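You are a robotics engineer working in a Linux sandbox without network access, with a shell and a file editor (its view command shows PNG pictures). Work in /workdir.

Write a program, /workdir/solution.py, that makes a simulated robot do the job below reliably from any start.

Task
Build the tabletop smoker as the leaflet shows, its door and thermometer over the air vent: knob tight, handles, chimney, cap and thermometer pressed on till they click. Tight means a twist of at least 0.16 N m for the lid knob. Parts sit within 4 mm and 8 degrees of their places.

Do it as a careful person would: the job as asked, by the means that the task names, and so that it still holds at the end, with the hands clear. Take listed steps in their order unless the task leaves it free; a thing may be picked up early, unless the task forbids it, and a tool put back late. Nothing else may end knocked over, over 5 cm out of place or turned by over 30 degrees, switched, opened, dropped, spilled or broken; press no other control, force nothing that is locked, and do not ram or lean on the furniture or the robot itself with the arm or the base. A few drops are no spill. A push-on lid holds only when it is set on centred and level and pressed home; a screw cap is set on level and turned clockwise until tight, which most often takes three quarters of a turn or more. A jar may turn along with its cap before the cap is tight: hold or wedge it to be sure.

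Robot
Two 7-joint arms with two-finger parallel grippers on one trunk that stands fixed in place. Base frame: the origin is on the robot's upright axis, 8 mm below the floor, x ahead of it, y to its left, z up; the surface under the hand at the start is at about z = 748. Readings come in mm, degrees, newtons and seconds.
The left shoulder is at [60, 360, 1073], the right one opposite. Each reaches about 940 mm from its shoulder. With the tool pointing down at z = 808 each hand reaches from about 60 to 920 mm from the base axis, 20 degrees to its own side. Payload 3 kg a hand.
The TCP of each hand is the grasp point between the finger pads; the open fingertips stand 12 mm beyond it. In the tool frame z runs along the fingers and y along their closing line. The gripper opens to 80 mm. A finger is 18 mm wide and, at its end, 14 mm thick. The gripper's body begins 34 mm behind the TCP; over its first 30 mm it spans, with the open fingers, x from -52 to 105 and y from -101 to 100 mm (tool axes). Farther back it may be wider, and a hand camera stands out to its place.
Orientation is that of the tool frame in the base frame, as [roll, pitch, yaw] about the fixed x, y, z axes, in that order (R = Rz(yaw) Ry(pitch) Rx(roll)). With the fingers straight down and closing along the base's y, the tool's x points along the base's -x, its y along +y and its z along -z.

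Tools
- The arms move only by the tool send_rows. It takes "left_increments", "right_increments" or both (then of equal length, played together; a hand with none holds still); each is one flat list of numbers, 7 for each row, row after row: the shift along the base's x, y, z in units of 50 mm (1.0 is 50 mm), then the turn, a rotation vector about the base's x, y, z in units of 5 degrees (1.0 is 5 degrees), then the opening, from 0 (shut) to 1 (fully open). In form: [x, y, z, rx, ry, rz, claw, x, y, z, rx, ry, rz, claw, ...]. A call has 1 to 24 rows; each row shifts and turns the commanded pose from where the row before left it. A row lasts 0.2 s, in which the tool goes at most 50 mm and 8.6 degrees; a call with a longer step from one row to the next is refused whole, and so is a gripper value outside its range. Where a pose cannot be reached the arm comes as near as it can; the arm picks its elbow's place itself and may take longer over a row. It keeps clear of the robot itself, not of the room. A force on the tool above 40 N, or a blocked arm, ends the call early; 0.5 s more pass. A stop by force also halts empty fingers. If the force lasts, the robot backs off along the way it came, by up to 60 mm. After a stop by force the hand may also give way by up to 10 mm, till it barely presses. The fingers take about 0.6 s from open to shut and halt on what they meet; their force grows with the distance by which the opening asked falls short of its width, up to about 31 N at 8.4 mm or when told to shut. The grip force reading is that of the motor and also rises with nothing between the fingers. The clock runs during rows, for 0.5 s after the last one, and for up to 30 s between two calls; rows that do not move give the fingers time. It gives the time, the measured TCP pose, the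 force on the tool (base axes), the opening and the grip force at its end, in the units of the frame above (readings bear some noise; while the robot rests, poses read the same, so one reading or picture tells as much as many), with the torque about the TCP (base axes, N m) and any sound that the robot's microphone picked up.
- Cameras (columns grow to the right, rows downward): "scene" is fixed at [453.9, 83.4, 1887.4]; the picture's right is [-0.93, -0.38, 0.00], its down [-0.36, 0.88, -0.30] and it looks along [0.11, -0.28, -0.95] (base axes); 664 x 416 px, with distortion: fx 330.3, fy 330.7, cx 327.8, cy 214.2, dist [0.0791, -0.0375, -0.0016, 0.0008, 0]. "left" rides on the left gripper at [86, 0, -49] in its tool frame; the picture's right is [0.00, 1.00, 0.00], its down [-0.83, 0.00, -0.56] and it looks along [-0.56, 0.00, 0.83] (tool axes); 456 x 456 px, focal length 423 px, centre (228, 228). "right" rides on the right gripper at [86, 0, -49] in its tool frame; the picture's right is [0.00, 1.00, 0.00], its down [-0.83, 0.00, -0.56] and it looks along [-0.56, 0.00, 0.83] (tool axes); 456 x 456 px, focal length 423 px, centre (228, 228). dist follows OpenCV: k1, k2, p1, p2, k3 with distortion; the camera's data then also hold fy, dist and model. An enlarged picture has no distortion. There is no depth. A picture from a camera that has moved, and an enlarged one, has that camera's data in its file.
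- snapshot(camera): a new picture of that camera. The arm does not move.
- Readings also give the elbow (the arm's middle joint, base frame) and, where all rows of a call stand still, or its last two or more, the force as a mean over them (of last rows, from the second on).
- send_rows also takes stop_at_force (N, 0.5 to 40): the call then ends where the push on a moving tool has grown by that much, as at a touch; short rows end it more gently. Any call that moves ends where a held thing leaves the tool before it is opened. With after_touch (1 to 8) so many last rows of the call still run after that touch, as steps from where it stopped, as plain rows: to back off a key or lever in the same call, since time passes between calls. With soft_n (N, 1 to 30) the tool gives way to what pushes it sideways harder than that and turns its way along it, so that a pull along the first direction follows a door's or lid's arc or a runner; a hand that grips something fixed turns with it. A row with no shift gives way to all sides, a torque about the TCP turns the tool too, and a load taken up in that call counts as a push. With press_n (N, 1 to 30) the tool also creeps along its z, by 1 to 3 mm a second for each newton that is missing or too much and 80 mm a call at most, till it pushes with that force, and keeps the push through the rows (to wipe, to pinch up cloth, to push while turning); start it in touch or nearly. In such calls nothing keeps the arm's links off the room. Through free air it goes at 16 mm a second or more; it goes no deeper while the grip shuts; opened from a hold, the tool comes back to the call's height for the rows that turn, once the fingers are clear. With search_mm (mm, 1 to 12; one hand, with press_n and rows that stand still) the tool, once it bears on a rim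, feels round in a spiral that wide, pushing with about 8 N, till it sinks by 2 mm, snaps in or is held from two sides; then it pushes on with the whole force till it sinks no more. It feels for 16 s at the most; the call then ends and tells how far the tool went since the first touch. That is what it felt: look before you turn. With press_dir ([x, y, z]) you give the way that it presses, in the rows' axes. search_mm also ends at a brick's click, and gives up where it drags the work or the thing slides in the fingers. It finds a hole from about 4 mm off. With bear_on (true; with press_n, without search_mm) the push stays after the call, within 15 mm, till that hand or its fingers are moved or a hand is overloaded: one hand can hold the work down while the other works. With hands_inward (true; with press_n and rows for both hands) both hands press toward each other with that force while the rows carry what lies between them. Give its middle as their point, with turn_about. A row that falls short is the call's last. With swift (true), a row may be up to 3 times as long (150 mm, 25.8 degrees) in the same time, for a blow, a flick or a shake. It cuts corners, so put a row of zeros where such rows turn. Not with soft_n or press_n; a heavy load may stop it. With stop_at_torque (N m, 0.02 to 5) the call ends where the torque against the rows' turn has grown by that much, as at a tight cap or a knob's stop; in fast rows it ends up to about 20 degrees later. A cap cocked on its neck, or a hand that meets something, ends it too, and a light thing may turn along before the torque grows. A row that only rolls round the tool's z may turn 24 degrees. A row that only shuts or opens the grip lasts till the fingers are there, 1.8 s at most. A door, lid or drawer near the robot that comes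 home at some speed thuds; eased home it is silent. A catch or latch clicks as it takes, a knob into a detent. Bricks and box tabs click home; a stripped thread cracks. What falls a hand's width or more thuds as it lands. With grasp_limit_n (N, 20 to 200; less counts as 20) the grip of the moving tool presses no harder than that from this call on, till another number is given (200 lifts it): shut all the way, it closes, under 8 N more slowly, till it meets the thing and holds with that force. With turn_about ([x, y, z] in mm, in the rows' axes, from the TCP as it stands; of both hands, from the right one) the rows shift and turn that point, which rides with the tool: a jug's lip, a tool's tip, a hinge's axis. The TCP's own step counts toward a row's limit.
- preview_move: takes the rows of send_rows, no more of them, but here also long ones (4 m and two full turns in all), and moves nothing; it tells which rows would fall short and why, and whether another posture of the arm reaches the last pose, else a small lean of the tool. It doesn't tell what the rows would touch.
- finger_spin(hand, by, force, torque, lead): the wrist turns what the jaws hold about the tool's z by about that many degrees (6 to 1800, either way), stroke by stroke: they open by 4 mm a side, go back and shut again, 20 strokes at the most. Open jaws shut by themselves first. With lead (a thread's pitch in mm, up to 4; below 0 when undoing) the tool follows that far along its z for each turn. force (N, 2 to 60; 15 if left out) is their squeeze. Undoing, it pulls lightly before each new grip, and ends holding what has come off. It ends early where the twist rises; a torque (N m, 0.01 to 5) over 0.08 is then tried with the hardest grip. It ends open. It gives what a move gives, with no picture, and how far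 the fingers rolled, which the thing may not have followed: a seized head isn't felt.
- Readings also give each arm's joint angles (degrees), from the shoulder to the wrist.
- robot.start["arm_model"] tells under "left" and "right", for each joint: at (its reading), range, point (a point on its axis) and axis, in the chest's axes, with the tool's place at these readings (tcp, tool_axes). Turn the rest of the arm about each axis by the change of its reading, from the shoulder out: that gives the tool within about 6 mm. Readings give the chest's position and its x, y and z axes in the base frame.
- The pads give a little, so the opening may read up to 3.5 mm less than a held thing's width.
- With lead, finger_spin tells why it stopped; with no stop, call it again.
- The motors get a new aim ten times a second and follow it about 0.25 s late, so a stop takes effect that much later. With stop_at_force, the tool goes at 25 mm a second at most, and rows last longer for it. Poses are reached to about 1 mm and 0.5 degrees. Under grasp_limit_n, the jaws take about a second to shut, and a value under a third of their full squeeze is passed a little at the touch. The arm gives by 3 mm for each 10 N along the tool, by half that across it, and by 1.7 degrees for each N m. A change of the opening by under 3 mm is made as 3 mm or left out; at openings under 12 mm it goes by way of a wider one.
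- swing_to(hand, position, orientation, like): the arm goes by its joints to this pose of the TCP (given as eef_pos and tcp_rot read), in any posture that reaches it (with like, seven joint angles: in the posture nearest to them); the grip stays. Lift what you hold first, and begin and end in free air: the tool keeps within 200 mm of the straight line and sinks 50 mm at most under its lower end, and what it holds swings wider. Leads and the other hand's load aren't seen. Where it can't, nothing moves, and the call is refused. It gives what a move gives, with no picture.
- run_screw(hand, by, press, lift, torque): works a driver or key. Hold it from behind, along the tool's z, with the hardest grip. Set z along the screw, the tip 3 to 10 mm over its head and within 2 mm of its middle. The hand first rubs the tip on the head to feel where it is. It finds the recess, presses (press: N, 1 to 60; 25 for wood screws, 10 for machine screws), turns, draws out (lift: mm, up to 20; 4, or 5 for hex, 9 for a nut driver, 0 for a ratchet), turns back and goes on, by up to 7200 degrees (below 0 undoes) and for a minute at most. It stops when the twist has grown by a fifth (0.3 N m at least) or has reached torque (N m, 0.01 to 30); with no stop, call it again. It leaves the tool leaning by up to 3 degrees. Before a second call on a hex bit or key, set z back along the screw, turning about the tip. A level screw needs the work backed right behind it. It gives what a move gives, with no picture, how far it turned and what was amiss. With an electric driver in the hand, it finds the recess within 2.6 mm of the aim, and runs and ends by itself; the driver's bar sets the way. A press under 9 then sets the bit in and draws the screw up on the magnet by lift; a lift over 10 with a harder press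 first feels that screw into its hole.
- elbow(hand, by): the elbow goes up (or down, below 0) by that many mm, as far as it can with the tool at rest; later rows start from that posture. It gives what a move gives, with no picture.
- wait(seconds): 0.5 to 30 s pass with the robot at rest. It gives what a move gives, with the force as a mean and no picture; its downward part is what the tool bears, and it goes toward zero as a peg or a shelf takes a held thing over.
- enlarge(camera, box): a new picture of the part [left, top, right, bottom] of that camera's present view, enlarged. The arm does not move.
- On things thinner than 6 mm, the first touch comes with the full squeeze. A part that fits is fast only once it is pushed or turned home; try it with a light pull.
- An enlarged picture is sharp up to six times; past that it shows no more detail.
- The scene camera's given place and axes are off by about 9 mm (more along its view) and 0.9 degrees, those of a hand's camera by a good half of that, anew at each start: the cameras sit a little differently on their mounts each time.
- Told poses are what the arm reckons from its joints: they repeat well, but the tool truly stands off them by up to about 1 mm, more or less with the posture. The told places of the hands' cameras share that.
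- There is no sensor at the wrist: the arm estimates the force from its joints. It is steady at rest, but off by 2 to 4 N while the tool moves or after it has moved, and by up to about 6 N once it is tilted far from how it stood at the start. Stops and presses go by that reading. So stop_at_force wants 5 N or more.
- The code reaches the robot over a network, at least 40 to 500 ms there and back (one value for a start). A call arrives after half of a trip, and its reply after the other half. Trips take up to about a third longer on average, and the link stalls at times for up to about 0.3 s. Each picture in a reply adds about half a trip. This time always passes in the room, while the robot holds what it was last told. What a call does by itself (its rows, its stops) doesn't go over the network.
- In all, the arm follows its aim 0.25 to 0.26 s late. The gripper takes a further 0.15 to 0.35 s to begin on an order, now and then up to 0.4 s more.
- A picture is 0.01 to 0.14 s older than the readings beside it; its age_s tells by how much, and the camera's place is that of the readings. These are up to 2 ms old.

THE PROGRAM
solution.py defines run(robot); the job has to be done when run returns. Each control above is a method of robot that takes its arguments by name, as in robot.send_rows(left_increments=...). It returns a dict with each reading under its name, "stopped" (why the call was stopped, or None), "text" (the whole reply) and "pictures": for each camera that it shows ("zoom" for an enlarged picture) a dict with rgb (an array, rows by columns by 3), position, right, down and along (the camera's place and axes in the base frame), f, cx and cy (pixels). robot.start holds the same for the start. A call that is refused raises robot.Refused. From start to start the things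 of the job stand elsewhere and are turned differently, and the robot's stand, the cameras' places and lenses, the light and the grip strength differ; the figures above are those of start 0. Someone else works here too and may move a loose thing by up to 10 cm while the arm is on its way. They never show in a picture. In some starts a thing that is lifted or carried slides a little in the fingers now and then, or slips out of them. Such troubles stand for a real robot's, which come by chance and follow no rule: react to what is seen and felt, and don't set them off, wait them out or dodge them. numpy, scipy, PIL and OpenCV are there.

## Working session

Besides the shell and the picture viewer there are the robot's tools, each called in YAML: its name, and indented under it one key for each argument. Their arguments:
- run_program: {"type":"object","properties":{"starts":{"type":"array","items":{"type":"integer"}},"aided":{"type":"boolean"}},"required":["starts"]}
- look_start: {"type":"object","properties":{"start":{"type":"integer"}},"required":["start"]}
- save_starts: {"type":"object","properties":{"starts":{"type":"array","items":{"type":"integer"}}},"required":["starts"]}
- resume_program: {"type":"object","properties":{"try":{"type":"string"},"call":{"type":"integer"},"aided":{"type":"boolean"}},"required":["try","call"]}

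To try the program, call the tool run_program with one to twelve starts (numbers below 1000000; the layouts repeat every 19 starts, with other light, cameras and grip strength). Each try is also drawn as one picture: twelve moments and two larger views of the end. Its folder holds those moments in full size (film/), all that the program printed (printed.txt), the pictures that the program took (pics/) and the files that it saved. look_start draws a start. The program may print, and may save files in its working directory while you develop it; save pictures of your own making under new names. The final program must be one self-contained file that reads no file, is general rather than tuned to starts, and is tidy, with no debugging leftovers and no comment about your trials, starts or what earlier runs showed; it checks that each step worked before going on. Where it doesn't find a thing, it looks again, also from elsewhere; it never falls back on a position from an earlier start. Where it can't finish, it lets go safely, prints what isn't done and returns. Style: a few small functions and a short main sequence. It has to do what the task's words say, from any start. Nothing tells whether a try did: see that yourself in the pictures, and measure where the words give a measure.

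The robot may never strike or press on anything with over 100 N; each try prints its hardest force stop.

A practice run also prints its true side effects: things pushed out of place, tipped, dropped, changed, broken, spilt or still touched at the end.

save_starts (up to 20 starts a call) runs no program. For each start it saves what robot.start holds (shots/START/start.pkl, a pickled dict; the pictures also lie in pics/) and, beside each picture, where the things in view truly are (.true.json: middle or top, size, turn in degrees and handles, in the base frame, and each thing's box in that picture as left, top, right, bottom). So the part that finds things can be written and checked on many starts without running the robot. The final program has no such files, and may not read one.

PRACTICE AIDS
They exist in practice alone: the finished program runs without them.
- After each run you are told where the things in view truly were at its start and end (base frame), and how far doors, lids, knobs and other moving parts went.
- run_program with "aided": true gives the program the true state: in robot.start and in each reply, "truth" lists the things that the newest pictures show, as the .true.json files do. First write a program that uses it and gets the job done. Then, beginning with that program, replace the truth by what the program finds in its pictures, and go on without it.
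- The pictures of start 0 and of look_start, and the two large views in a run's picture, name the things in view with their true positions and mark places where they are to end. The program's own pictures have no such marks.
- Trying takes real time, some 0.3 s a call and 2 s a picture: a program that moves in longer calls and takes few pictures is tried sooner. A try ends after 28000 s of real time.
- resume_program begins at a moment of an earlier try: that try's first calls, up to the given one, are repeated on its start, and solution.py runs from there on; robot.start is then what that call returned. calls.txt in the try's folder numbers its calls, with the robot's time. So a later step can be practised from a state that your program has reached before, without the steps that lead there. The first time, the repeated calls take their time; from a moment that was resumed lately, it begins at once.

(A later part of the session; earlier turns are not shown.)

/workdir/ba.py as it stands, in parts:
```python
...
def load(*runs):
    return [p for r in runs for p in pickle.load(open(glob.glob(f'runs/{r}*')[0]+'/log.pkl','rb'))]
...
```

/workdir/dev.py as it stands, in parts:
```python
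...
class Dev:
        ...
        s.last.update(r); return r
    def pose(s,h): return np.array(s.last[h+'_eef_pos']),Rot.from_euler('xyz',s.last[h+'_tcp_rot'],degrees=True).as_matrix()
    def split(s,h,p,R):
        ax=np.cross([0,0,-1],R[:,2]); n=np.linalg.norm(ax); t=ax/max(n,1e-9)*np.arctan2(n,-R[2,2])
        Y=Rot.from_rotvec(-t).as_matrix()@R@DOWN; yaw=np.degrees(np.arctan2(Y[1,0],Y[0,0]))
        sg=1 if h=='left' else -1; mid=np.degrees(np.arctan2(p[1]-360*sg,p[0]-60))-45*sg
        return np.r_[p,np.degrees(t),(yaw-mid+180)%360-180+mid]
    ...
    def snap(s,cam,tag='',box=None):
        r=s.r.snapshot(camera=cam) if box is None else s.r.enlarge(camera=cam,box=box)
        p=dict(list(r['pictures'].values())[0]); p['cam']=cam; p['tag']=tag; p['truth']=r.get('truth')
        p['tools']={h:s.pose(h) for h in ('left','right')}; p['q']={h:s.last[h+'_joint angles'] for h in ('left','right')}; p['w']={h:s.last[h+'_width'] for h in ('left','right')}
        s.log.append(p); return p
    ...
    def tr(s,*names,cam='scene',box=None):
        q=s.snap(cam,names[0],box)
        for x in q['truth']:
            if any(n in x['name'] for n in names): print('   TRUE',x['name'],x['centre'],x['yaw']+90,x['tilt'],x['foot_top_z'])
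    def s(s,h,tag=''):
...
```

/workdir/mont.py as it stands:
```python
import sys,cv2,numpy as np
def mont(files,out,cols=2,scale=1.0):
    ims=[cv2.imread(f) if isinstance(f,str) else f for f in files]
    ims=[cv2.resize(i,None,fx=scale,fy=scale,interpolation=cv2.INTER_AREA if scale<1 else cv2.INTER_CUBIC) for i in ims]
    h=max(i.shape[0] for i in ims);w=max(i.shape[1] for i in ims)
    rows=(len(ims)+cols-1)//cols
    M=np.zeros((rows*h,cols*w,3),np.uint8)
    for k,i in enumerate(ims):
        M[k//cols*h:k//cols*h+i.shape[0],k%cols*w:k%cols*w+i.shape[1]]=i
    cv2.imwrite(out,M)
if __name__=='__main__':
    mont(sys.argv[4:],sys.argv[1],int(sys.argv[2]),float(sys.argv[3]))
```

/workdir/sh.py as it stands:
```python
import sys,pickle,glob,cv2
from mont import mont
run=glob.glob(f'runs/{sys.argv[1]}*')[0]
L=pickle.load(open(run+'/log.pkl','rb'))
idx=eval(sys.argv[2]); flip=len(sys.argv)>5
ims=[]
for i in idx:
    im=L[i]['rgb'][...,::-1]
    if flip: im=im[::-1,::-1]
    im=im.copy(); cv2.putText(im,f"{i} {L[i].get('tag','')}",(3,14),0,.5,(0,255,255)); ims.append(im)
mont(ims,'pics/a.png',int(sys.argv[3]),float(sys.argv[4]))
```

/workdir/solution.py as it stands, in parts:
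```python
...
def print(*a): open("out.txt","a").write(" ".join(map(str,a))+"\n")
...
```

View /workdir/pics/a.png

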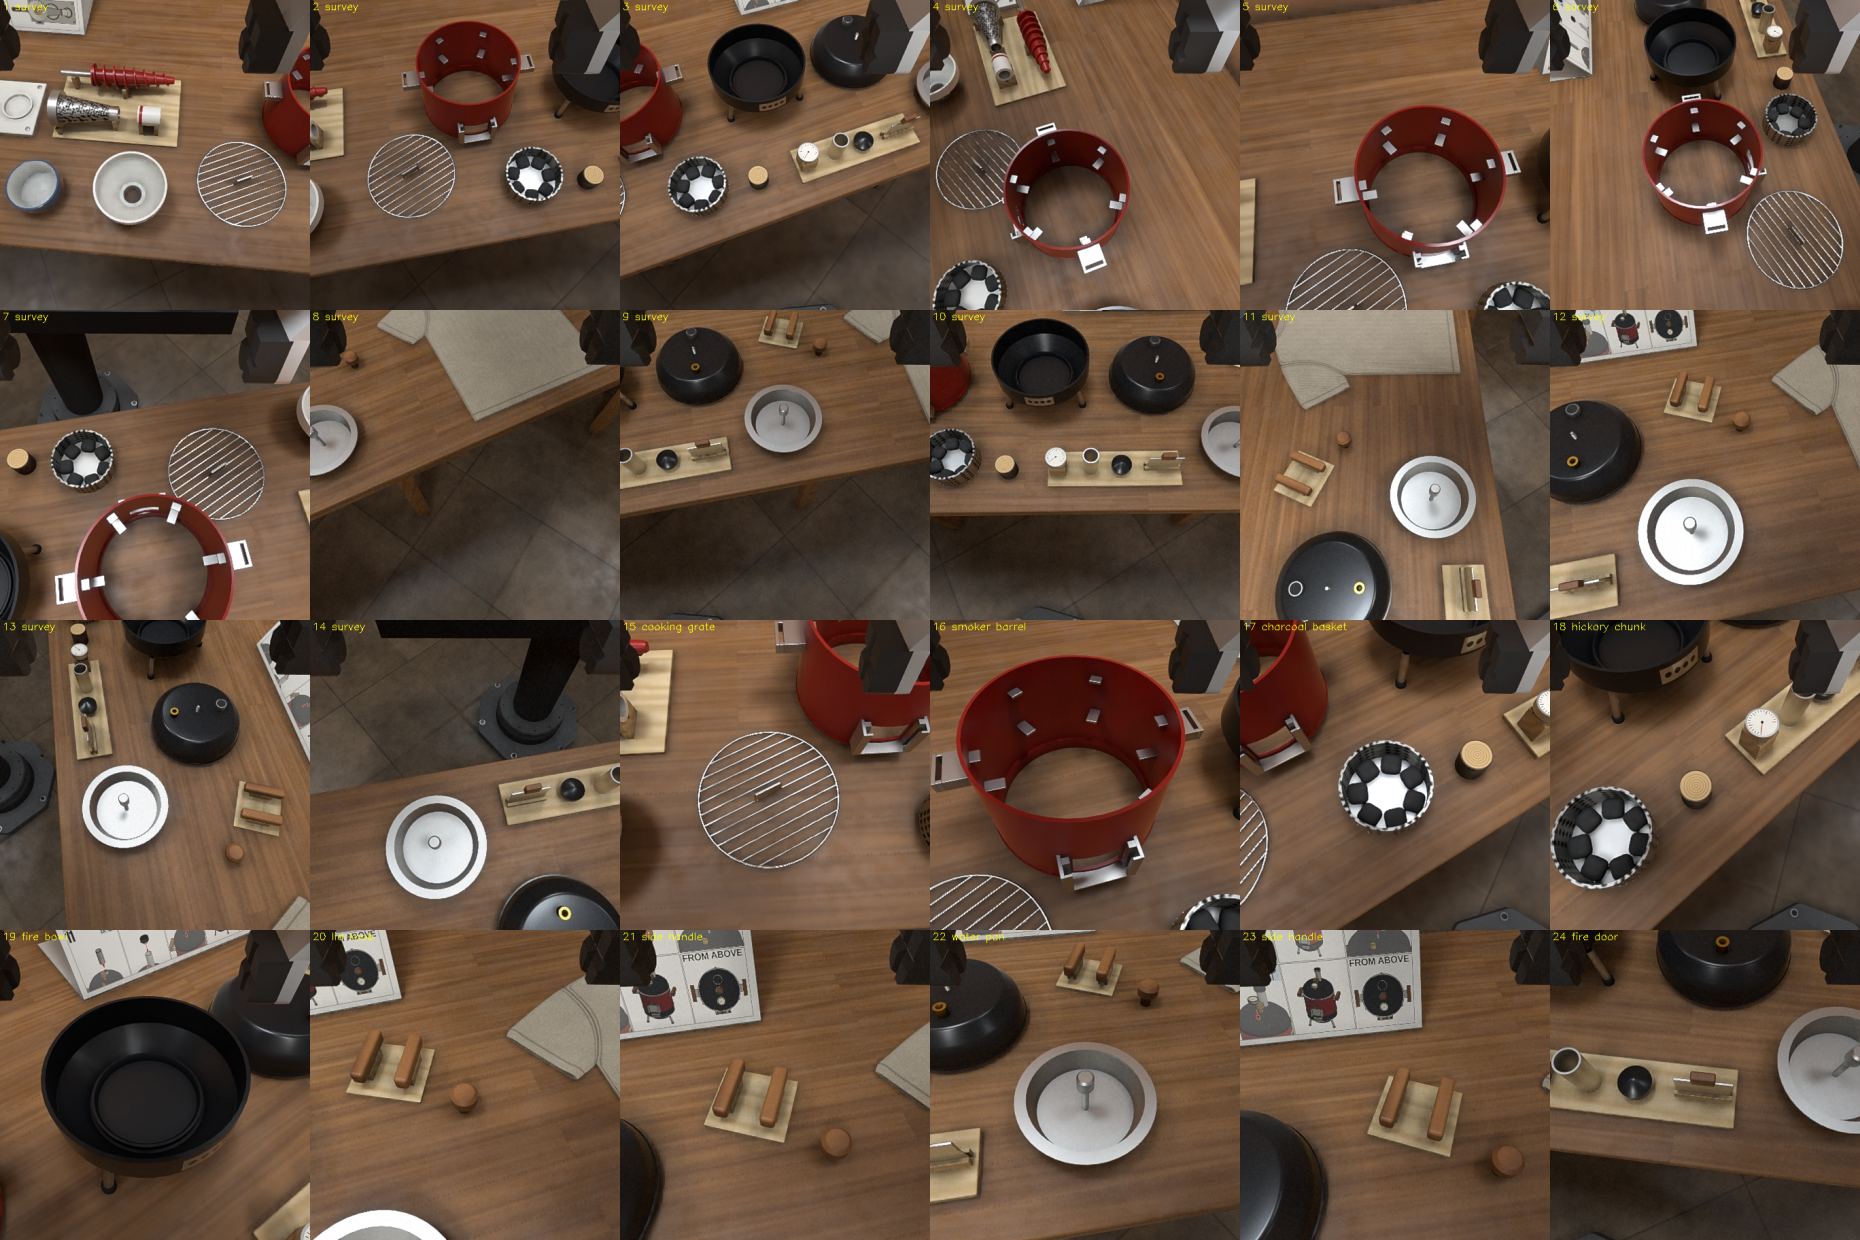

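```bash
cd /workdir && python3 - <<'EOF'
import pickle,glob
L=pickle.load(open(glob.glob('runs/006*')[0]+'/log.pkl','rb'))
print([(i,p['cam'][0],p['tag'],round(p['f'])) for i,p in enumerate(L)])
print({k:(type(v).__name__) for k,v in L[0].items()})
EOF
python3 sh.py 006 "range(27)" 7 0.6
```

```text
[(0, 'r', 'door', 423), (1, 'l', 'door', 1205), (2, 'l', 'door', 1205), (3, 'l', 'hand', 423), (4, 'r', 'handle', 423), (5, 'l', 'handle', 1205), (6, 'l', 'handle', 1205), (7, 'r', 'knob', 423), (8, 'l', 'knob', 1205), (9, 'l', 'knob', 1205), (10, 'r', 'chimney', 423), (11, 'l', 'chimney', 1205), (12, 'l', 'chimney', 1205), (13, 'r', 'cap', 423), (14, 'l', 'cap', 1205), (15, 'l', 'cap', 1205), (16, 'r', 'thermo', 423), (17, 'l', 'thermo', 1205), (18, 'l', 'thermo', 1205), (19, 'r', 'pan', 423), (20, 'l', 'pan', 423), (21, 'l', 'pan', 423), (22, 'r', 'lid', 423), (23, 'l', 'lid', 423), (24, 'l', 'lid', 423), (25, 'l', 'hand', 423), (26, 'l', 'hand', 423), (27, 'l', 'bowl', 423)]
{'position': 'ndarray', 'right': 'ndarray', 'down': 'ndarray', 'along': 'ndarray', 'f': 'float', 'cx': 'float', 'cy': 'float', 'age_s': 'float', 'rgb': 'ndarray', 'cam': 'str', 'tag': 'str', 'truth': 'list', 'tools': 'dict', 'q': 'dict', 'w': 'dict'}
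```

View /workdir/pics/a.png

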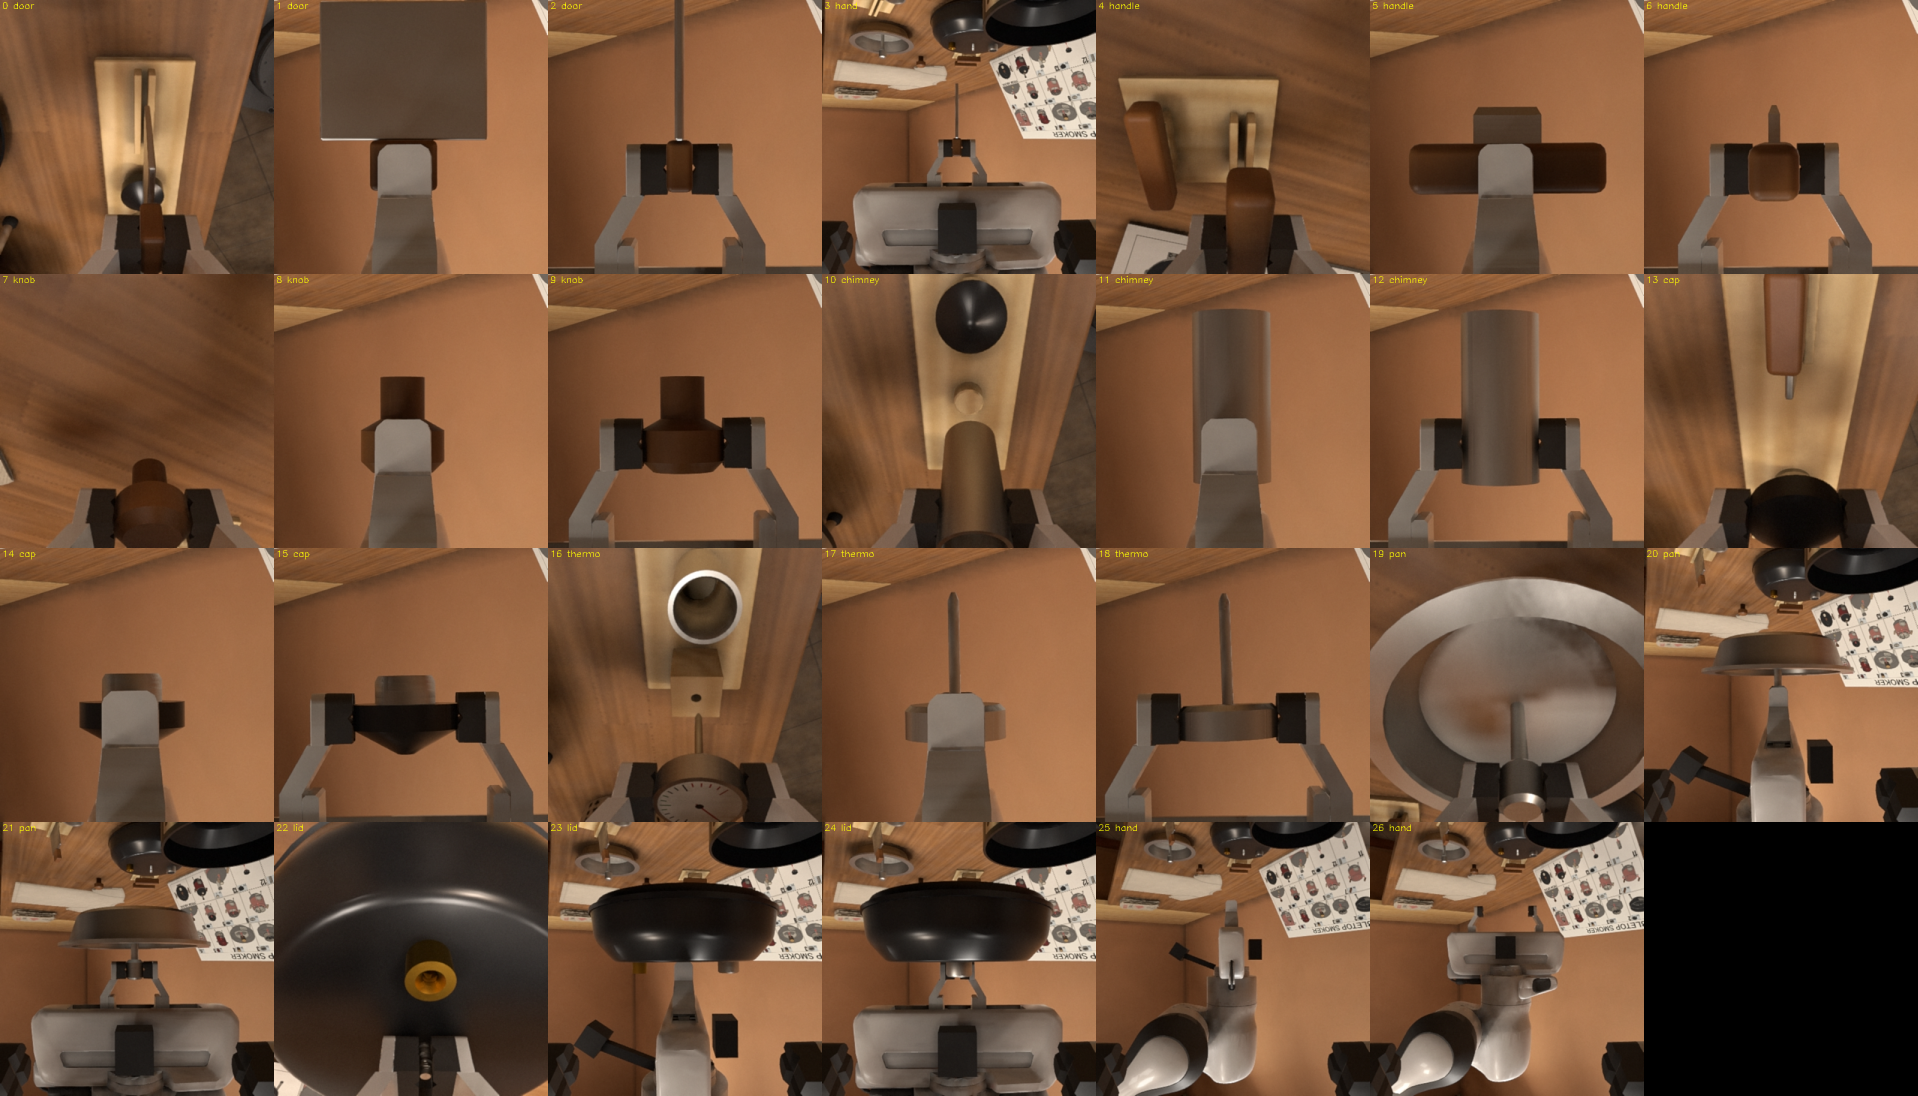

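```bash
mkdir -p /workdir/src && cd /workdir && cat > src/a_geometry.py <<'EOF'
"""Builds the tabletop smoker.

Every part is a wire model that is fitted to the edges in the hand cameras' pictures. The same
models give the clearances for grasps and paths. Units are mm, degrees and newtons. A part's frame
has its origin in the middle of its foot, x from its front to its back and z up.
"""
import functools
import itertools
from dataclasses import dataclass, replace

import cv2
import numpy as np
from numpy.linalg import inv, norm
from scipy.optimize import least_squares
from scipy.spatial.transform import Rotation


class Trouble(Exception):
    """A step did not work out."""


# ---------------------------------------------------------------- frames and solids

def frame(x=0, y=0, z=0, roll=0, pitch=0, yaw=0):
    pose = np.eye(4)
    pose[:3, :3] = Rotation.from_euler("xyz", [roll, pitch, yaw], degrees=True).as_matrix()
    pose[:3, 3] = x, y, z
    return pose


def apply(pose, points):
    return points @ pose[:3, :3].T + pose[:3, 3]


def turn_of(pose):
    return Rotation.from_matrix(pose[:3, :3]).as_rotvec(degrees=True)


def yaw_of(pose):
    return np.degrees(np.arctan2(pose[1, 0] - pose[0, 1], pose[0, 0] + pose[1, 1]))


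def wrap(angle, period=360):
    return (angle + period / 2) % period - period / 2


def line(start, end, spacing):
    """Rows of a point and the direction of the edge there."""
    span = np.subtract(end, start)
    count = max(1, round(norm(span) / spacing))
    points = start + np.outer((np.arange(count) + 0.5) / count, span)
    return np.c_[points, np.tile(span / norm(span), (count, 1))]


def circle(radius, z, spacing):
    angle = np.linspace(0, 2 * np.pi, max(4, round(2 * np.pi * radius / spacing)), endpoint=False)
    cos, sin = np.cos(angle), np.sin(angle)
    return np.c_[radius * cos, radius * sin, z + 0 * cos, -sin, cos, 0 * cos]


class Box:
    """A block between two bounds on each axis; a single number means as far to either side."""

    def __init__(self, *bounds, at=np.eye(4), drawn=True):
        self.low, self.high = np.transpose([(-b, b) if np.isscalar(b) else b for b in bounds]) * 1.0
        self.at, self.back, self.drawn = at, inv(at), drawn

    def edges(self, spacing, eye=None):
        corners = np.array(list(itertools.product(*zip(self.low, self.high))))
        return np.vstack([line(a, b, spacing) for a, b in itertools.combinations(corners, 2)
                          if (a != b).sum() == 1])

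    def distance(self, points):
        beyond = np.maximum(self.low - points, points - self.high)
        return norm(np.maximum(beyond, 0), axis=1) + np.minimum(beyond.max(1), 0)

    def hides(self, points, eye):
        bounds = np.array([self.low + SKIN, self.high - SKIN])[:, None]
        along = (bounds - points) / (eye - points + 1e-9)
        return np.maximum(along.min(0).max(1), 0) < np.minimum(along.max(0).min(1), 1)


class Tube:
    """A cone's frustum between two (radius, z) rims, hollow if its wall is thin."""

    def __init__(self, low, high, wall=np.inf, at=np.eye(4), drawn=True):
        self.rims, self.wall = np.array([low, high], float), wall
        self.slope = (high[0] - low[0]) / (high[1] - low[1])
        self.at, self.back, self.drawn = at, inv(at), drawn

    def outside(self, points):
        radius = np.interp(points[..., 2], self.rims[:, 1], self.rims[:, 0])
        return np.hypot(points[..., 0], points[..., 1]) - radius

    def edges(self, spacing, eye=None):
        """The rims and, seen from an eye, the two outlines."""
        found = [circle(r - w, z, spacing) for r, z in self.rims for w in (0, self.wall) if r > w]
        if eye is not None:
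            cosine = (self.rims[0, 0] + self.slope * (eye[2] - self.rims[0, 1])) / norm(eye[:2])
            for side in (-1, 1) if abs(cosine) < 1 else ():
                angle = np.arctan2(eye[1], eye[0]) + side * np.arccos(cosine)
                ends = [(r * np.cos(angle), r * np.sin(angle), z) for r, z in self.rims]
                found.append(line(*ends, spacing))
        return np.vstack(found)

    def distance(self, points):
        out = self.outside(points)
        across = np.maximum(out, -self.wall - out) / np.hypot(1, self.slope)
        along = np.maximum(self.rims[0, 1] - points[:, 2], points[:, 2] - self.rims[1, 1])
        return np.hypot(across.clip(0), along.clip(0)) + np.minimum(np.maximum(across, along), 0)

    def hides(self, points, eye):
        ray = eye - points + 1e-9
        ends = (self.rims[:, 1:] + [[SKIN], [-SKIN]] - points[:, 2]) / ray[:, 2]
        first, last = np.sort(ends, axis=0).clip(0, 1)
        speed = (ray[:, :2] ** 2).sum(1)
        nearest = -(points[:, :2] * ray[:, :2]).sum(1) / speed
        miss = norm(points[:, :2] + nearest[:, None] * ray[:, :2], axis=1)
        flare = self.slope * ray[:, 2]
        deepest = nearest + flare * miss / np.sqrt(speed * np.maximum(speed - flare ** 2, 1e-9))
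        out = self.outside(points + np.array([first, last, deepest.clip(first, last)])[..., None] * ray)
        return (first < last) & (out.min(0) < -SKIN) & (out.max(0) > SKIN - self.wall)


SKIN = 0.05  # an edge on a solid's surface is not hidden by so thin a layer of it


def lathe(*profile, **options):
    return [Tube(low, high, **options) for low, high in zip(profile, profile[1:]) if high[1] > low[1]]


class Shape:
    """Solids that make up a rigid thing."""

    def __init__(self, *solids):
        self.solids = solids
        self.wire = np.vstack([apply(s.at, s.edges(4)[:, :3]) for s in solids])
        self.bounds = Box(*zip(self.wire.min(0), self.wire.max(0)))
        self.middle = (self.bounds.low + self.bounds.high) / 2
        self.radius = norm(self.wire - self.middle, axis=1).max()


@dataclass(eq=False)
class Body:
    """A shape somewhere in the base frame."""
    shape: Shape
    pose: np.ndarray

    @property
    def middle(self):
        return apply(self.pose, self.shape.middle)

    def edges(self, spacing, eye):
        found = []
        for solid in (s for s in self.shape.solids if s.drawn):
            pose = self.pose @ solid.at
            edges = solid.edges(spacing, apply(inv(pose), eye))
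            found.append(np.c_[apply(pose, edges[:, :3]), edges[:, 3:] @ pose[:3, :3].T])
        return np.vstack(found)

    def hides(self, points, eye):
        points, eye = apply(inv(self.pose), points), apply(inv(self.pose), eye)
        hidden = self.shape.bounds.hides(points, eye)
        if hidden.any():
            hidden[hidden] = np.any([s.hides(apply(s.back, points[hidden]), apply(s.back, eye))
                                     for s in self.shape.solids], axis=0)
        return hidden

    def distance(self, other, limit):
        """How near the other body's edges come to this one, if nearer than the limit."""
        points = apply(inv(self.pose) @ other.pose, other.shape.wire)
        points = points[self.shape.bounds.distance(points) < limit]
        if not len(points):
            return limit
        return min(s.distance(apply(s.back, points)).min() for s in self.shape.solids)


def clearance(movers, obstacles, limit):
    for a, b in itertools.product(movers, obstacles):
        if norm(a.middle - b.middle) < a.shape.radius + b.shape.radius + limit:
            limit = min(limit, a.distance(b, limit), b.distance(a, limit))
    return limit
EOF
cat > src/b_shapes.py <<'EOF'


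# ---------------------------------------------------------------- the parts' shapes

def around(*angles):
    return [frame(yaw=angle) for angle in angles]


BOWL = Shape(
    Tube((64, 37), (66, 40), drawn=False), *lathe((66, 40), (90, 65), (90, 100), wall=3),
    Tube((55, 40), (55, 48), wall=3),
    *(Tube((4, 0), (4, 0.3), at=at @ frame(-91, 0, 81, pitch=-90)) for at in around(-10.8, -3.6, 3.6, 10.8)),
    *(Box((-91.3, -90), 0.2, (68, 93), at=at) for at in around(-15.7, 15.7)),
    *(Tube((4, 8), (4, 50), at=at @ frame(92, pitch=-18)) for at in around(0, 120, 240)))
BASKET = Shape(
    Tube((50, 0), (50, 42), wall=3), Tube((47, 0), (47, 22), wall=26, drawn=False),
    Tube((47, 0), (47, 3), drawn=False))
CHUNK = Shape(*lathe((18.3, 0), (18.3, 35.5), (17, 36)))
BARREL = Shape(
    Tube((90, 12), (90, 132), wall=3), Tube((85.5, 0), (85.5, 18), wall=3),
    *(Box((-103, -86), y, (22.5, 71)) for y in ((-34.4, -31.2), (31.2, 34.4))),
    Box((-103, -89), 31.2, (20, 24)),
    *(Box(*bounds, (93, 105.5), at=at) for at in around(0, 180) for bounds in (
        (15.7, (89, 110.5)), (15.7, (115.5, 118.7)))),
    *(Box((72, 87), 7, z, at=at) for at in around(*range(30, 360, 60)) for z in ((109, 112), (64, 67))))
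DOOR = Shape(Box(1.5, 30, (0, 50)), Box(4, 11.5, (50, 67.5)))
HANDLE = Shape(Box(12, 2, (0, 13)), Box(34.2, 7.2, (13.8, 30.2)))
PAN = Shape(
    Tube((55, 0), (55, 3)), Tube((55, 3), (65, 29), wall=2), Tube((73.5, 29), (73.5, 31), wall=11),
    *lathe((4, 3), (4, 50), (9, 50), (9, 64)))
GRATE = Shape(
    Tube((83.6, 0.9), (83.6, 2.1), wall=2.4), Box(2, 17, (3, 26)),
    *(Tube((1.2, -half), (1.2, half), at=frame(x, 0, 1.5, roll=90))
      for x in 13.7 * np.arange(-5, 6) for half in [np.sqrt(81 ** 2 - x ** 2)]))
LID = Shape(
    *lathe((85.5, 0), (85.5, 8), (91, 8), (91, 11), (90, 11), (86, 35), (68, 56), (3, 56), (3, 70)),
    Tube((10.5, 56), (10.5, 68), wall=2, at=frame(45)), Tube((7.7, 56), (7.7, 68), wall=3, at=frame(-46)))
KNOB = Shape(*lathe((8, 0), (8, 15.5), (11, 15.5), (15, 20), (15, 30.5), (11, 34)))
CHIMNEY = Shape(Tube((13.7, 0), (13.7, 60), wall=1.8))
CAP = Shape(*lathe((10.5, 0), (10.5, 10.5), (19, 10.5), (19, 19.5), (2, 28)))
THERMOMETER = Shape(*lathe((0.8, 0), (2, 4), (2, 40), (18, 40), (18, 52)))
STAND = Shape(Box(35, 125, (0, 10)), Box(11, (95, 117), (10, 46)),
              *(Box(x, (-120, -54), (10, 22)) for x in ((-5.5, -2), (2, 5.5))))
REST = Shape(Box(40, 45, (0, 7)),
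             *(Box(17, (y - 6, y + 6), (7, 20)) for y in (-25, 25)))
LEAFLET = Shape(Box(1, 210, (0, 297), at=frame(pitch=28)))


@functools.cache
def finger_shape(opening):
    """Both fingers in the tool's frame: pads, their carriers and the links to the gripper's body."""
    solids = []
    for at in (side @ frame(y=opening / 2) for side in around(0, 180)):
        solids += [Box(x, y, z, at=at) for y in ((0, 9.5), (9.5, 14.5)) for x, z in ((9, (-6, 9)), (6, (9, 12)))]
        solids += [Box(10, (-6, 0), (-20, 0), at=at @ frame(0, 14.5, -6, roll=34), drawn=False),
                   Box(11, (12, 26), (-34, -23), at=at, drawn=False)]
    return Shape(*solids)


WRIST = Shape(
    Box(15, 102, (-50, -34)), Box(23, 102, (-100, -50)), Box((-52, -33), 16, (-82, -43)),
    Box((70, 110), 18, (-80, -36)), Box((20, 80), 8, (-100, -58)), Tube((50, -260), (50, -100)),
    Box(75, 75, (-150, -115)))
EOF
cat > src/c_vision.py <<'EOF'


# ---------------------------------------------------------------- seeing

class Shot:
    """A hand camera's picture, kept as its edges."""

    def __init__(self, picture, lens, opening):
        self.lens, self.focal = lens, picture["f"]
        self.centre = np.array([picture["cx"], picture["cy"]]) - 0.5
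        self.told = frame(*picture["position"])
        axes = np.transpose([picture["right"], picture["down"], picture["along"]])
        self.told[:3, :3] = Rotation.from_matrix(axes).as_matrix()
        self.fingers = Body(finger_shape(round(opening, 1)), self.told @ inv(lens.mount))
        self.rgb = np.ascontiguousarray(picture["rgb"], np.uint8)
        self.size = np.array(self.rgb.shape[1::-1])
        smooth = cv2.GaussianBlur(np.float32(self.rgb), (0, 0), 0.8)
        light = np.sqrt(cv2.GaussianBlur(smooth, (0, 0), 6) + 10)
        dx, dy = cv2.Scharr(smooth, -1, 1, 0) / light, cv2.Scharr(smooth, -1, 0, 1) / light
        self.tensor = np.dstack([(dx * dx).sum(2), (dx * dy).sum(2), (dy * dy).sum(2)])
        self.tensor /= np.median(self.tensor[..., 0] + self.tensor[..., 2]) + 1e-6
        self.maps = {}

    @property
    def pose(self):
        return self.told @ self.lens.error

    def project(self, points):
        local = apply(inv(self.pose), points)
        return local[..., :2] / np.maximum(local[..., 2:], 1) * self.focal + self.centre

    def shows(self, pixels, margin=3):
        return ((pixels > margin) & (pixels < self.size - 1 - margin)).all(-1)

    def outline(self, body, others=()):
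        """The body's edge points in view, and their normals in the picture."""
        eye = self.pose[:3, 3]
        spacing = 3 * norm(body.middle - eye) / self.focal
        edges = body.edges(max(spacing, body.shape.radius / 25), eye)
        edges = edges[self.shows(self.project(edges[:, :3]))]
        for blocker in {body, self.fingers, *others}:
            edges = edges[~blocker.hides(edges[:, :3], eye)]
        pixels = self.project(edges[:, :3])
        along = self.project(edges[:, :3] + 0.1 * edges[:, 3:]) - pixels
        normals = along[:, ::-1] * [1, -1] / (norm(along, axis=1, keepdims=True) + 1e-9)
        apart = np.unique(np.round(pixels / 1.5) @ [1, 4096], return_index=True)[1]
        return edges[apart, :3], normals[apart]

    def nearest_edges(self, points, normals, reach):
        """Where the picture has an edge across each normal, within so many pixels, and how clear it is."""
        steps = np.arange(-reach - 1, reach + 1.1, 0.5)
        pixels = self.project(points)
        probes = np.float32(pixels[:, None] + steps[:, None] * normals[:, None])
        slope, clear = edge_strength(cv2.remap(self.tensor, probes, None, cv2.INTER_CUBIC), normals[:, None])
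        before, here, after = slope[:, :-2], slope[:, 1:-1], slope[:, 2:]
        clear = clear[:, 1:-1] * ((here >= before) & (here > after))
        offset = steps[1:-1] + 0.25 * (after - before) / np.maximum(2 * here - before - after, 1e-6)
        best = np.arange(len(points)), (clear * np.exp(-(steps[1:-1] / reach) ** 2)).argmax(1)
        return pixels + offset[best].clip(-reach - 1, reach + 1)[:, None] * normals, clear[best]

    def edge_maps(self, blur):
        """For 12 directions: how much better than its surroundings a pixel fits an edge near by."""
        if blur not in self.maps:
            disc = cv2.getStructuringElement(cv2.MORPH_ELLIPSE, (2 * blur + 1,) * 2)
            maps = []
            for angle in np.arange(12) * np.pi / 12:
                near = cv2.dilate(edge_strength(self.tensor, np.float32([np.cos(angle), np.sin(angle)]))[1], disc)
                maps.append(cv2.GaussianBlur(near, (0, 0), 0.3 + blur / 2) - cv2.blur(near, (41, 41)))
            self.maps[blur] = np.pad(np.float16(maps), ((0, 0), (1, 1), (1, 1)))
        return self.maps[blur]


def edge_strength(tensor, normal):
    """The slope across an edge with this normal, and from 0 to 1 how clearly there is one."""
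    x, y = normal[..., 0], normal[..., 1]
    across = tensor[..., 0] * x * x + 2 * tensor[..., 1] * x * y + tensor[..., 2] * y * y
    along = tensor[..., 0] + tensor[..., 2] - across
    clear = (across - 4 * along).clip(0)
    return np.sqrt(across.clip(0)), clear / (clear + 6)


@dataclass
class Lens:
    """A camera's told place on its tool, and how it truly sits off that."""
    mount: np.ndarray
    error: np.ndarray
EOF
cat > vt.py <<'EOF'
import glob,pickle,sys,time
exec(''.join(open(f).read() for f in sorted(glob.glob('/workdir/src/*.py'))))
from mont import mont
np.set_printoptions(precision=2,suppress=True,linewidth=170)
def T(p,R): M=np.eye(4); M[:3,:3]=R; M[:3,3]=p; return M
def told(p): return T(p['position'],Rotation.from_matrix(np.transpose([p['right'],p['down'],p['along']])).as_matrix())
def mounts(n):
    st=pickle.load(open(f'/workdir/shots/{n%19}/start.pkl','rb'))
    return {h:inv(frame(*st[h+'_eef_pos'],*st[h+'_tcp_rot']))@told(st['pictures'][h]) for h in ('left','right')}
def load(run,lens=None):
    d=glob.glob(f'/workdir/runs/{run}')[0]; n=int(d.split('start')[1]); L=pickle.load(open(d+'/log.pkl','rb'))
    lens=lens or {h:Lens(m,np.eye(4)) for h,m in mounts(n).items()}
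    S=[]
    for i,p in enumerate(L):
        if p['cam']=='scene': continue
        s=Shot(p,lens[p['cam']],p.get('w',{}).get(p['cam'],80)); s.tag=p.get('tag'); s.cam=p['cam']; s.p=p; s.i=i; S.append(s)
    return S,lens
def lens0():
    C=pickle.load(open('/workdir/cal0.pkl','rb')); return {h:Lens(m,frame(*C[h][:6])) for h,m in mounts(0).items()}
NAMES=dict(bowl=(BOWL,3.2),basket=(BASKET,0),chunk=(CHUNK,0),barrel=(BARREL,-5.5),door=(DOOR,0),pan=(PAN,0),grate=(GRATE,0),lid=(LID,0),handle=(HANDLE,0),knob=(KNOB,0),chimney=(CHIMNEY,0),cap=(CAP,0),thermometer=(THERMOMETER,0),stand=(STAND,0),rest=(REST,0),leaflet=(LEAFLET,96))
FULL='fire bowl,charcoal basket,hickory chunk,smoker barrel,fire door,water pan,cooking grate,smoker lid,side handle,lid knob,chimney,chimney cap,lid thermometer,parts stand,handle rest,leaflet'.split(',')
def bodies(tr):
    W={}
    for x in tr:
        n=x['name'].split()[-1]
        if x['name'] in FULL:
            sh,dx=NAMES[n]; b=Body(sh,frame(*x['centre'][:2],x['foot_top_z'][0],yaw=x['yaw']+90)@frame(-dx))
            if n in W and n in('handle','leaflet') and norm(W[n].middle-b.middle)>5: n+='2'
            W[n]=b
    return W
def truth(run): return bodies(pickle.load(open(glob.glob(f'/workdir/runs/{run}')[0]+'/truth.pkl','rb')))
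RUNS=[f'015_start{n}' for n in(1,2,3,4)]+[f'016_start{n}' for n in(8,9,11,13,14,15,17,19)]
def draw(s,bs,others=(),size=456,crop=True,label='',flip=True):
    px=[s.project(s.outline(b,[o for o in list(others)+list(bs)])[0]) for b in bs]
    px=np.vstack(px) if px else np.zeros((0,2))
    c,r=((px.max(0)+px.min(0))/2,np.ptp(px,axis=0).max()/2*1.12+6) if crop and len(px) else (s.size/2,s.size[0]/2)
    k=size/2/r*(-1 if flip else 1); M=np.array([[k,0,size/2-k*c[0]],[0,k,size/2-k*c[1]]])
    im=cv2.warpAffine(s.rgb[...,::-1].copy(),M,(size,size),flags=cv2.INTER_CUBIC); im=(255*(im/255.)**.7).astype(np.uint8)
    for q in px@M[:,:2].T+M[:,2]: cv2.circle(im,tuple(np.int32(q*16)),10,(0,255,0),-1,cv2.LINE_AA,4)
    cv2.putText(im,str(label),(3,14),0,.5,(0,255,255)); return im
def show(ims,cols=4): mont(ims,'/workdir/pics/a.png',cols)
EOF
cat > t1.py <<'EOF'
from vt import *
l=lens0(); S=[s for r in('003*','004*','005*') for s in load(r,l)[0]]
print([(k,s.tag,round(s.focal)) for k,s in enumerate(S)])
for r in RUNS: 
    W=truth(r); print(r,[k for k in NAMES if k not in W],[(k,W[k].pose[:3,3].round(),round(yaw_of(W[k].pose))) for k in W if 'leaf' in k], apply(inv(W['leaflet'].pose),np.array([W[k].middle for k in('bowl','lid','handle','handle2','knob','barrel')]))[:,:2].round().tolist() if 'leaflet' in W else '')
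for n in range(4): print({h:np.r_[m[:3,3],turn_of(m)] for h,m in mounts(n).items()})
EOF
python3 t1.py
```

```text
[(0, '', 423), (1, '', 423), (2, '', 423), (3, '', 423), (4, '', 423), (5, '', 423), (6, '', 423), (7, '', 423), (8, '', 423), (9, '', 423), (10, '', 423), (11, '', 423), (12, '', 423), (13, '', 423), (14, '', 423), (15, '', 423), (16, '', 423), (17, 'leaf', 423), (18, 'leafz', 846), (19, 'leafz', 846), (20, 'leafz', 846), (21, 'leafz', 846), (22, 'leaf', 423), (23, 'leaf', 423), (24, '', 423), (25, '', 423), (26, '', 423), (27, '', 423), (28, '', 423), (29, '', 423), (30, '', 423), (31, '', 423), (32, 'barrel', 423), (33, 'barrelz', 838), (34, 'barrel', 423), (35, 'barrelz', 838), (36, 'barrel', 423), (37, 'barrelz', 838), (38, 'barrel', 423), (39, 'barrelz', 838), (40, 'barrel', 423), (41, 'barrelz', 689), (42, 'barrel', 423), (43, 'barrelz', 689), (44, 'barrel', 423), (45, 'barrelz', 689), (46, 'barrel', 423), (47, 'barrelz', 689), (48, 'barrel', 423), (49, 'barrelz', 689), (50, 'barrel', 423), (51, 'barrelz', 689), (52, 'frame', 423), (53, 'framez', 1015), (54, 'frame', 423), (55, 'framez', 838)]
015_start1 [] [('leaflet', array([ 985., -140.,  747.]), 11)] [[-220.0, 242.0], [-202.0, 17.0], [-120.0, -155.0], [-142.0, -200.0], [-205.0, -248.0], [-206.0, 497.0]]
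015_start2 [] [('leaflet', array([ 986., -182.,  745.]), 12)] [[-199.0, 263.0], [-193.0, 27.0], [-122.0, -150.0], [-145.0, -194.0], [-92.0, -256.0], [-209.0, 496.0]]
015_start3 ['leaflet'] [] Traceback (most recent call last):
  File "/workdir/t1.py", line 5, in <module>
    W=truth(r); print(r,[k for k in NAMES if k not in W],[(k,W[k].pose[:3,3].round(),round(yaw_of(W[k].pose))) for k in W if 'leaf' in k], apply(inv(W['leaflet'].pose),np.array([W[k].middle for k in('bowl','lid','handle','handle2','knob','barrel')]))[:,:2].round().tolist() if 'leaflet' in W else '')
                                                                                                                                                                                  ~^^^
KeyError: 'knob'
```

```bash
cd /workdir && cat >> src/c_vision.py <<'EOF'


def scan(body, shots, shifts, others=(), blur=1, count=150):
    """How well the body fits the shots at each of these shifts from its pose."""
    total, seen = np.zeros(len(shifts)), np.zeros(len(shifts))
    for shot in shots:
        points, normals = shot.outline(body, others)
        if len(points) < 12:
            continue
        some = np.random.default_rng(0).permutation(len(points))[:count]
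        direction = np.round(np.arctan2(normals[some, 1], normals[some, 0]) * 12 / np.pi).astype(int) % 12
        x, y, z = (np.float32(apply(inv(shot.pose), points[some]).T[:, None])
                   + np.float32(shifts @ shot.pose[:3, :3]).T[..., None])
        column, row = (np.int32(v * shot.focal / z + middle + 1.5).clip(0, size + 1)
                       for v, middle, size in zip((x, y), np.float32(shot.centre), shot.size))
        total += shot.edge_maps(blur)[direction, row, column].mean(1, dtype=np.float32)
        seen += 1
    return total / (seen + 0.3)


def adjust(sightings, place, slack, reaches=(4, 2, 1.5)):
    """Finds the numbers for place() that lay each (shot, body, others) on the picture's edges.

    slack tells how far each number is expected to lie from zero.
    """
    slack = np.asarray(slack, float)
    amounts = np.zeros(len(slack))

    def misses(trial):
        place(trial * slack)
        rows = [np.tanh(((shot.project(apply(body.pose, points)) - found) * normals).sum(1) / reach * 2) * weight
                for shot, body, points, normals, found, weight in matches]
        return np.concatenate([trial, *rows])

    for reach in reaches:
        matches = []
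        for shot, body, others in sightings:
            points, normals = shot.outline(body, others)
            if len(points):
                found, clear = shot.nearest_edges(points, normals, reach)
                weight = clear * min(1, np.sqrt(200 / len(points)))
                matches.append((shot, body, apply(inv(body.pose), points), normals, found, weight))
        amounts = least_squares(misses, amounts, max_nfev=8, x_scale="jac").x
        place(amounts * slack)
    return amounts * slack


def fit(body, shots, slack, others=(), about=None, **options):
    """Moves the body onto its edges, by shifts and turns in the frame 'about' (its own by default)."""
    about = body.pose if about is None else about
    offset = inv(about) @ body.pose

    def place(amounts):
        body.pose = about @ frame(*amounts) @ offset

    return adjust([(shot, body, others) for shot in shots], place, slack, **options)


def support(body, shots, others=()):
    """The share of the body's edges that the shots bear out."""
    clear = [shot.nearest_edges(points, normals, 1.5)[1] for shot in shots
             for points, normals in [shot.outline(body, others)] if len(points)]
    return np.concatenate([np.zeros(5), *clear]).mean()
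EOF
cat > t1.py <<'EOF'
from vt import *
for n in range(4): print({h:np.r_[m[:3,3],turn_of(m)] for h,m in mounts(n).items()})
l=lens0(); S=[s for r in('003*','004*','005*') for s in load(r,l)[0]]
W=bodies([x for s in S for x in s.p['truth'] or []]); print(W.keys())
ims=[]
for k,b in W.items():
    b.pose[2,3]+=.4
    t=time.time(); V=sorted([s for s in S if s.shows(s.project(b.middle),40)],key=lambda s:norm(s.pose[:3,3]-b.middle)/s.focal)[:6]
    d=fit(b,V,[3,3,3,2,2,5],W.values()); print(k,len(V),d,round(support(b,V,W.values()),2),round(time.time()-t,1))
    if V: ims.append(draw(V[0],[b],W.values(),label=k,size=470))
show(ims)
pickle.dump({k:b.pose for k,b in W.items()},open('w0.pkl','wb'))
EOF
python3 t1.py
```

```text
{'left': array([ 85.9 ,  -0.7 , -48.5 , -26.7 , -26.86,  86.95]), 'right': array([ 85.8 ,  -0.9 , -49.6 , -26.73, -26.86,  87.01])}
{'left': array([ 85.88,  -0.4 , -48.15, -26.78, -26.78,  87.05]), 'right': array([ 85.7 ,  -0.75, -49.7 , -26.78, -26.79,  87.1 ])}
{'left': array([ 85.9 ,  -0.4 , -48.3 , -26.85, -26.85,  87.11]), 'right': array([ 85.8 ,  -0.35, -49.4 , -26.86, -26.8 ,  87.08])}
{'left': array([ 85.92,  -0.35, -48.35, -26.85, -26.69,  87.13]), 'right': array([ 85.7 ,  -0.6 , -49.4 , -26.89, -26.73,  87.03])}
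dict_keys(['bowl', 'basket', 'chunk', 'barrel', 'door', 'pan', 'grate', 'lid', 'handle', 'handle2', 'chimney', 'cap', 'thermometer', 'stand', 'rest', 'leaflet', 'knob'])
bowl 5 [-0.2  -0.51  0.05 -0.25  0.22  0.49] 0.8 0.2
basket 6 [ 0.63 -0.41  0.16 -0.24 -0.13  6.08] 0.64 0.1
chunk 6 [-0.12  0.96 -0.78  0.61  0.37 -0.63] 0.91 0.1
barrel 6 [ 0.89 -0.68  0.31 -0.    0.06 -0.05] 0.69 0.3
door 6 [ 1.11 -0.51 -0.12 -0.1  -2.47  0.07] 0.72 0.1
pan 3 [ 0.33 -1.07  1.2  -1.49 -0.19 -0.77] 0.71 0.1
grate 6 [ 0.69  0.59 -1.03 -0.22  0.28  0.21] 0.74 0.4
lid 5 [-0.12 -0.8  -0.05 -0.02  0.24 -0.09] 0.72 0.2
handle 5 [ 0.07 -1.87 -0.01 -2.63 -0.1  -0.38] 0.74 0.1
handle2 5 [-0.35  1.32 -0.93  3.83 -0.02 -0.43] 0.65 0.1
chimney 6 [ 0.25 -0.02 -0.67 -0.13  0.03 -0.42] 0.84 0.1
cap 6 [-0.14 -0.22 -0.8   0.55 -0.04 11.57] 0.81 0.1
thermometer 6 [-1.26 -2.57  0.25 -2.81  2.4  -7.07] 0.8 0.1
stand 6 [ 0.73 -0.24 -0.81 -0.19 -0.19  0.25] 0.76 0.1
rest 5 [ 0.01 -0.54 -1.22  0.07 -0.09 -0.41] 0.81 0.1
leaflet 6 [-1.68 -0.22  2.67 -0.17  2.02  0.06] 0.64 0.1
knob 2 [ 1.73  0.11  0.63  0.62 -2.02  5.73] 0.7 0.0
```

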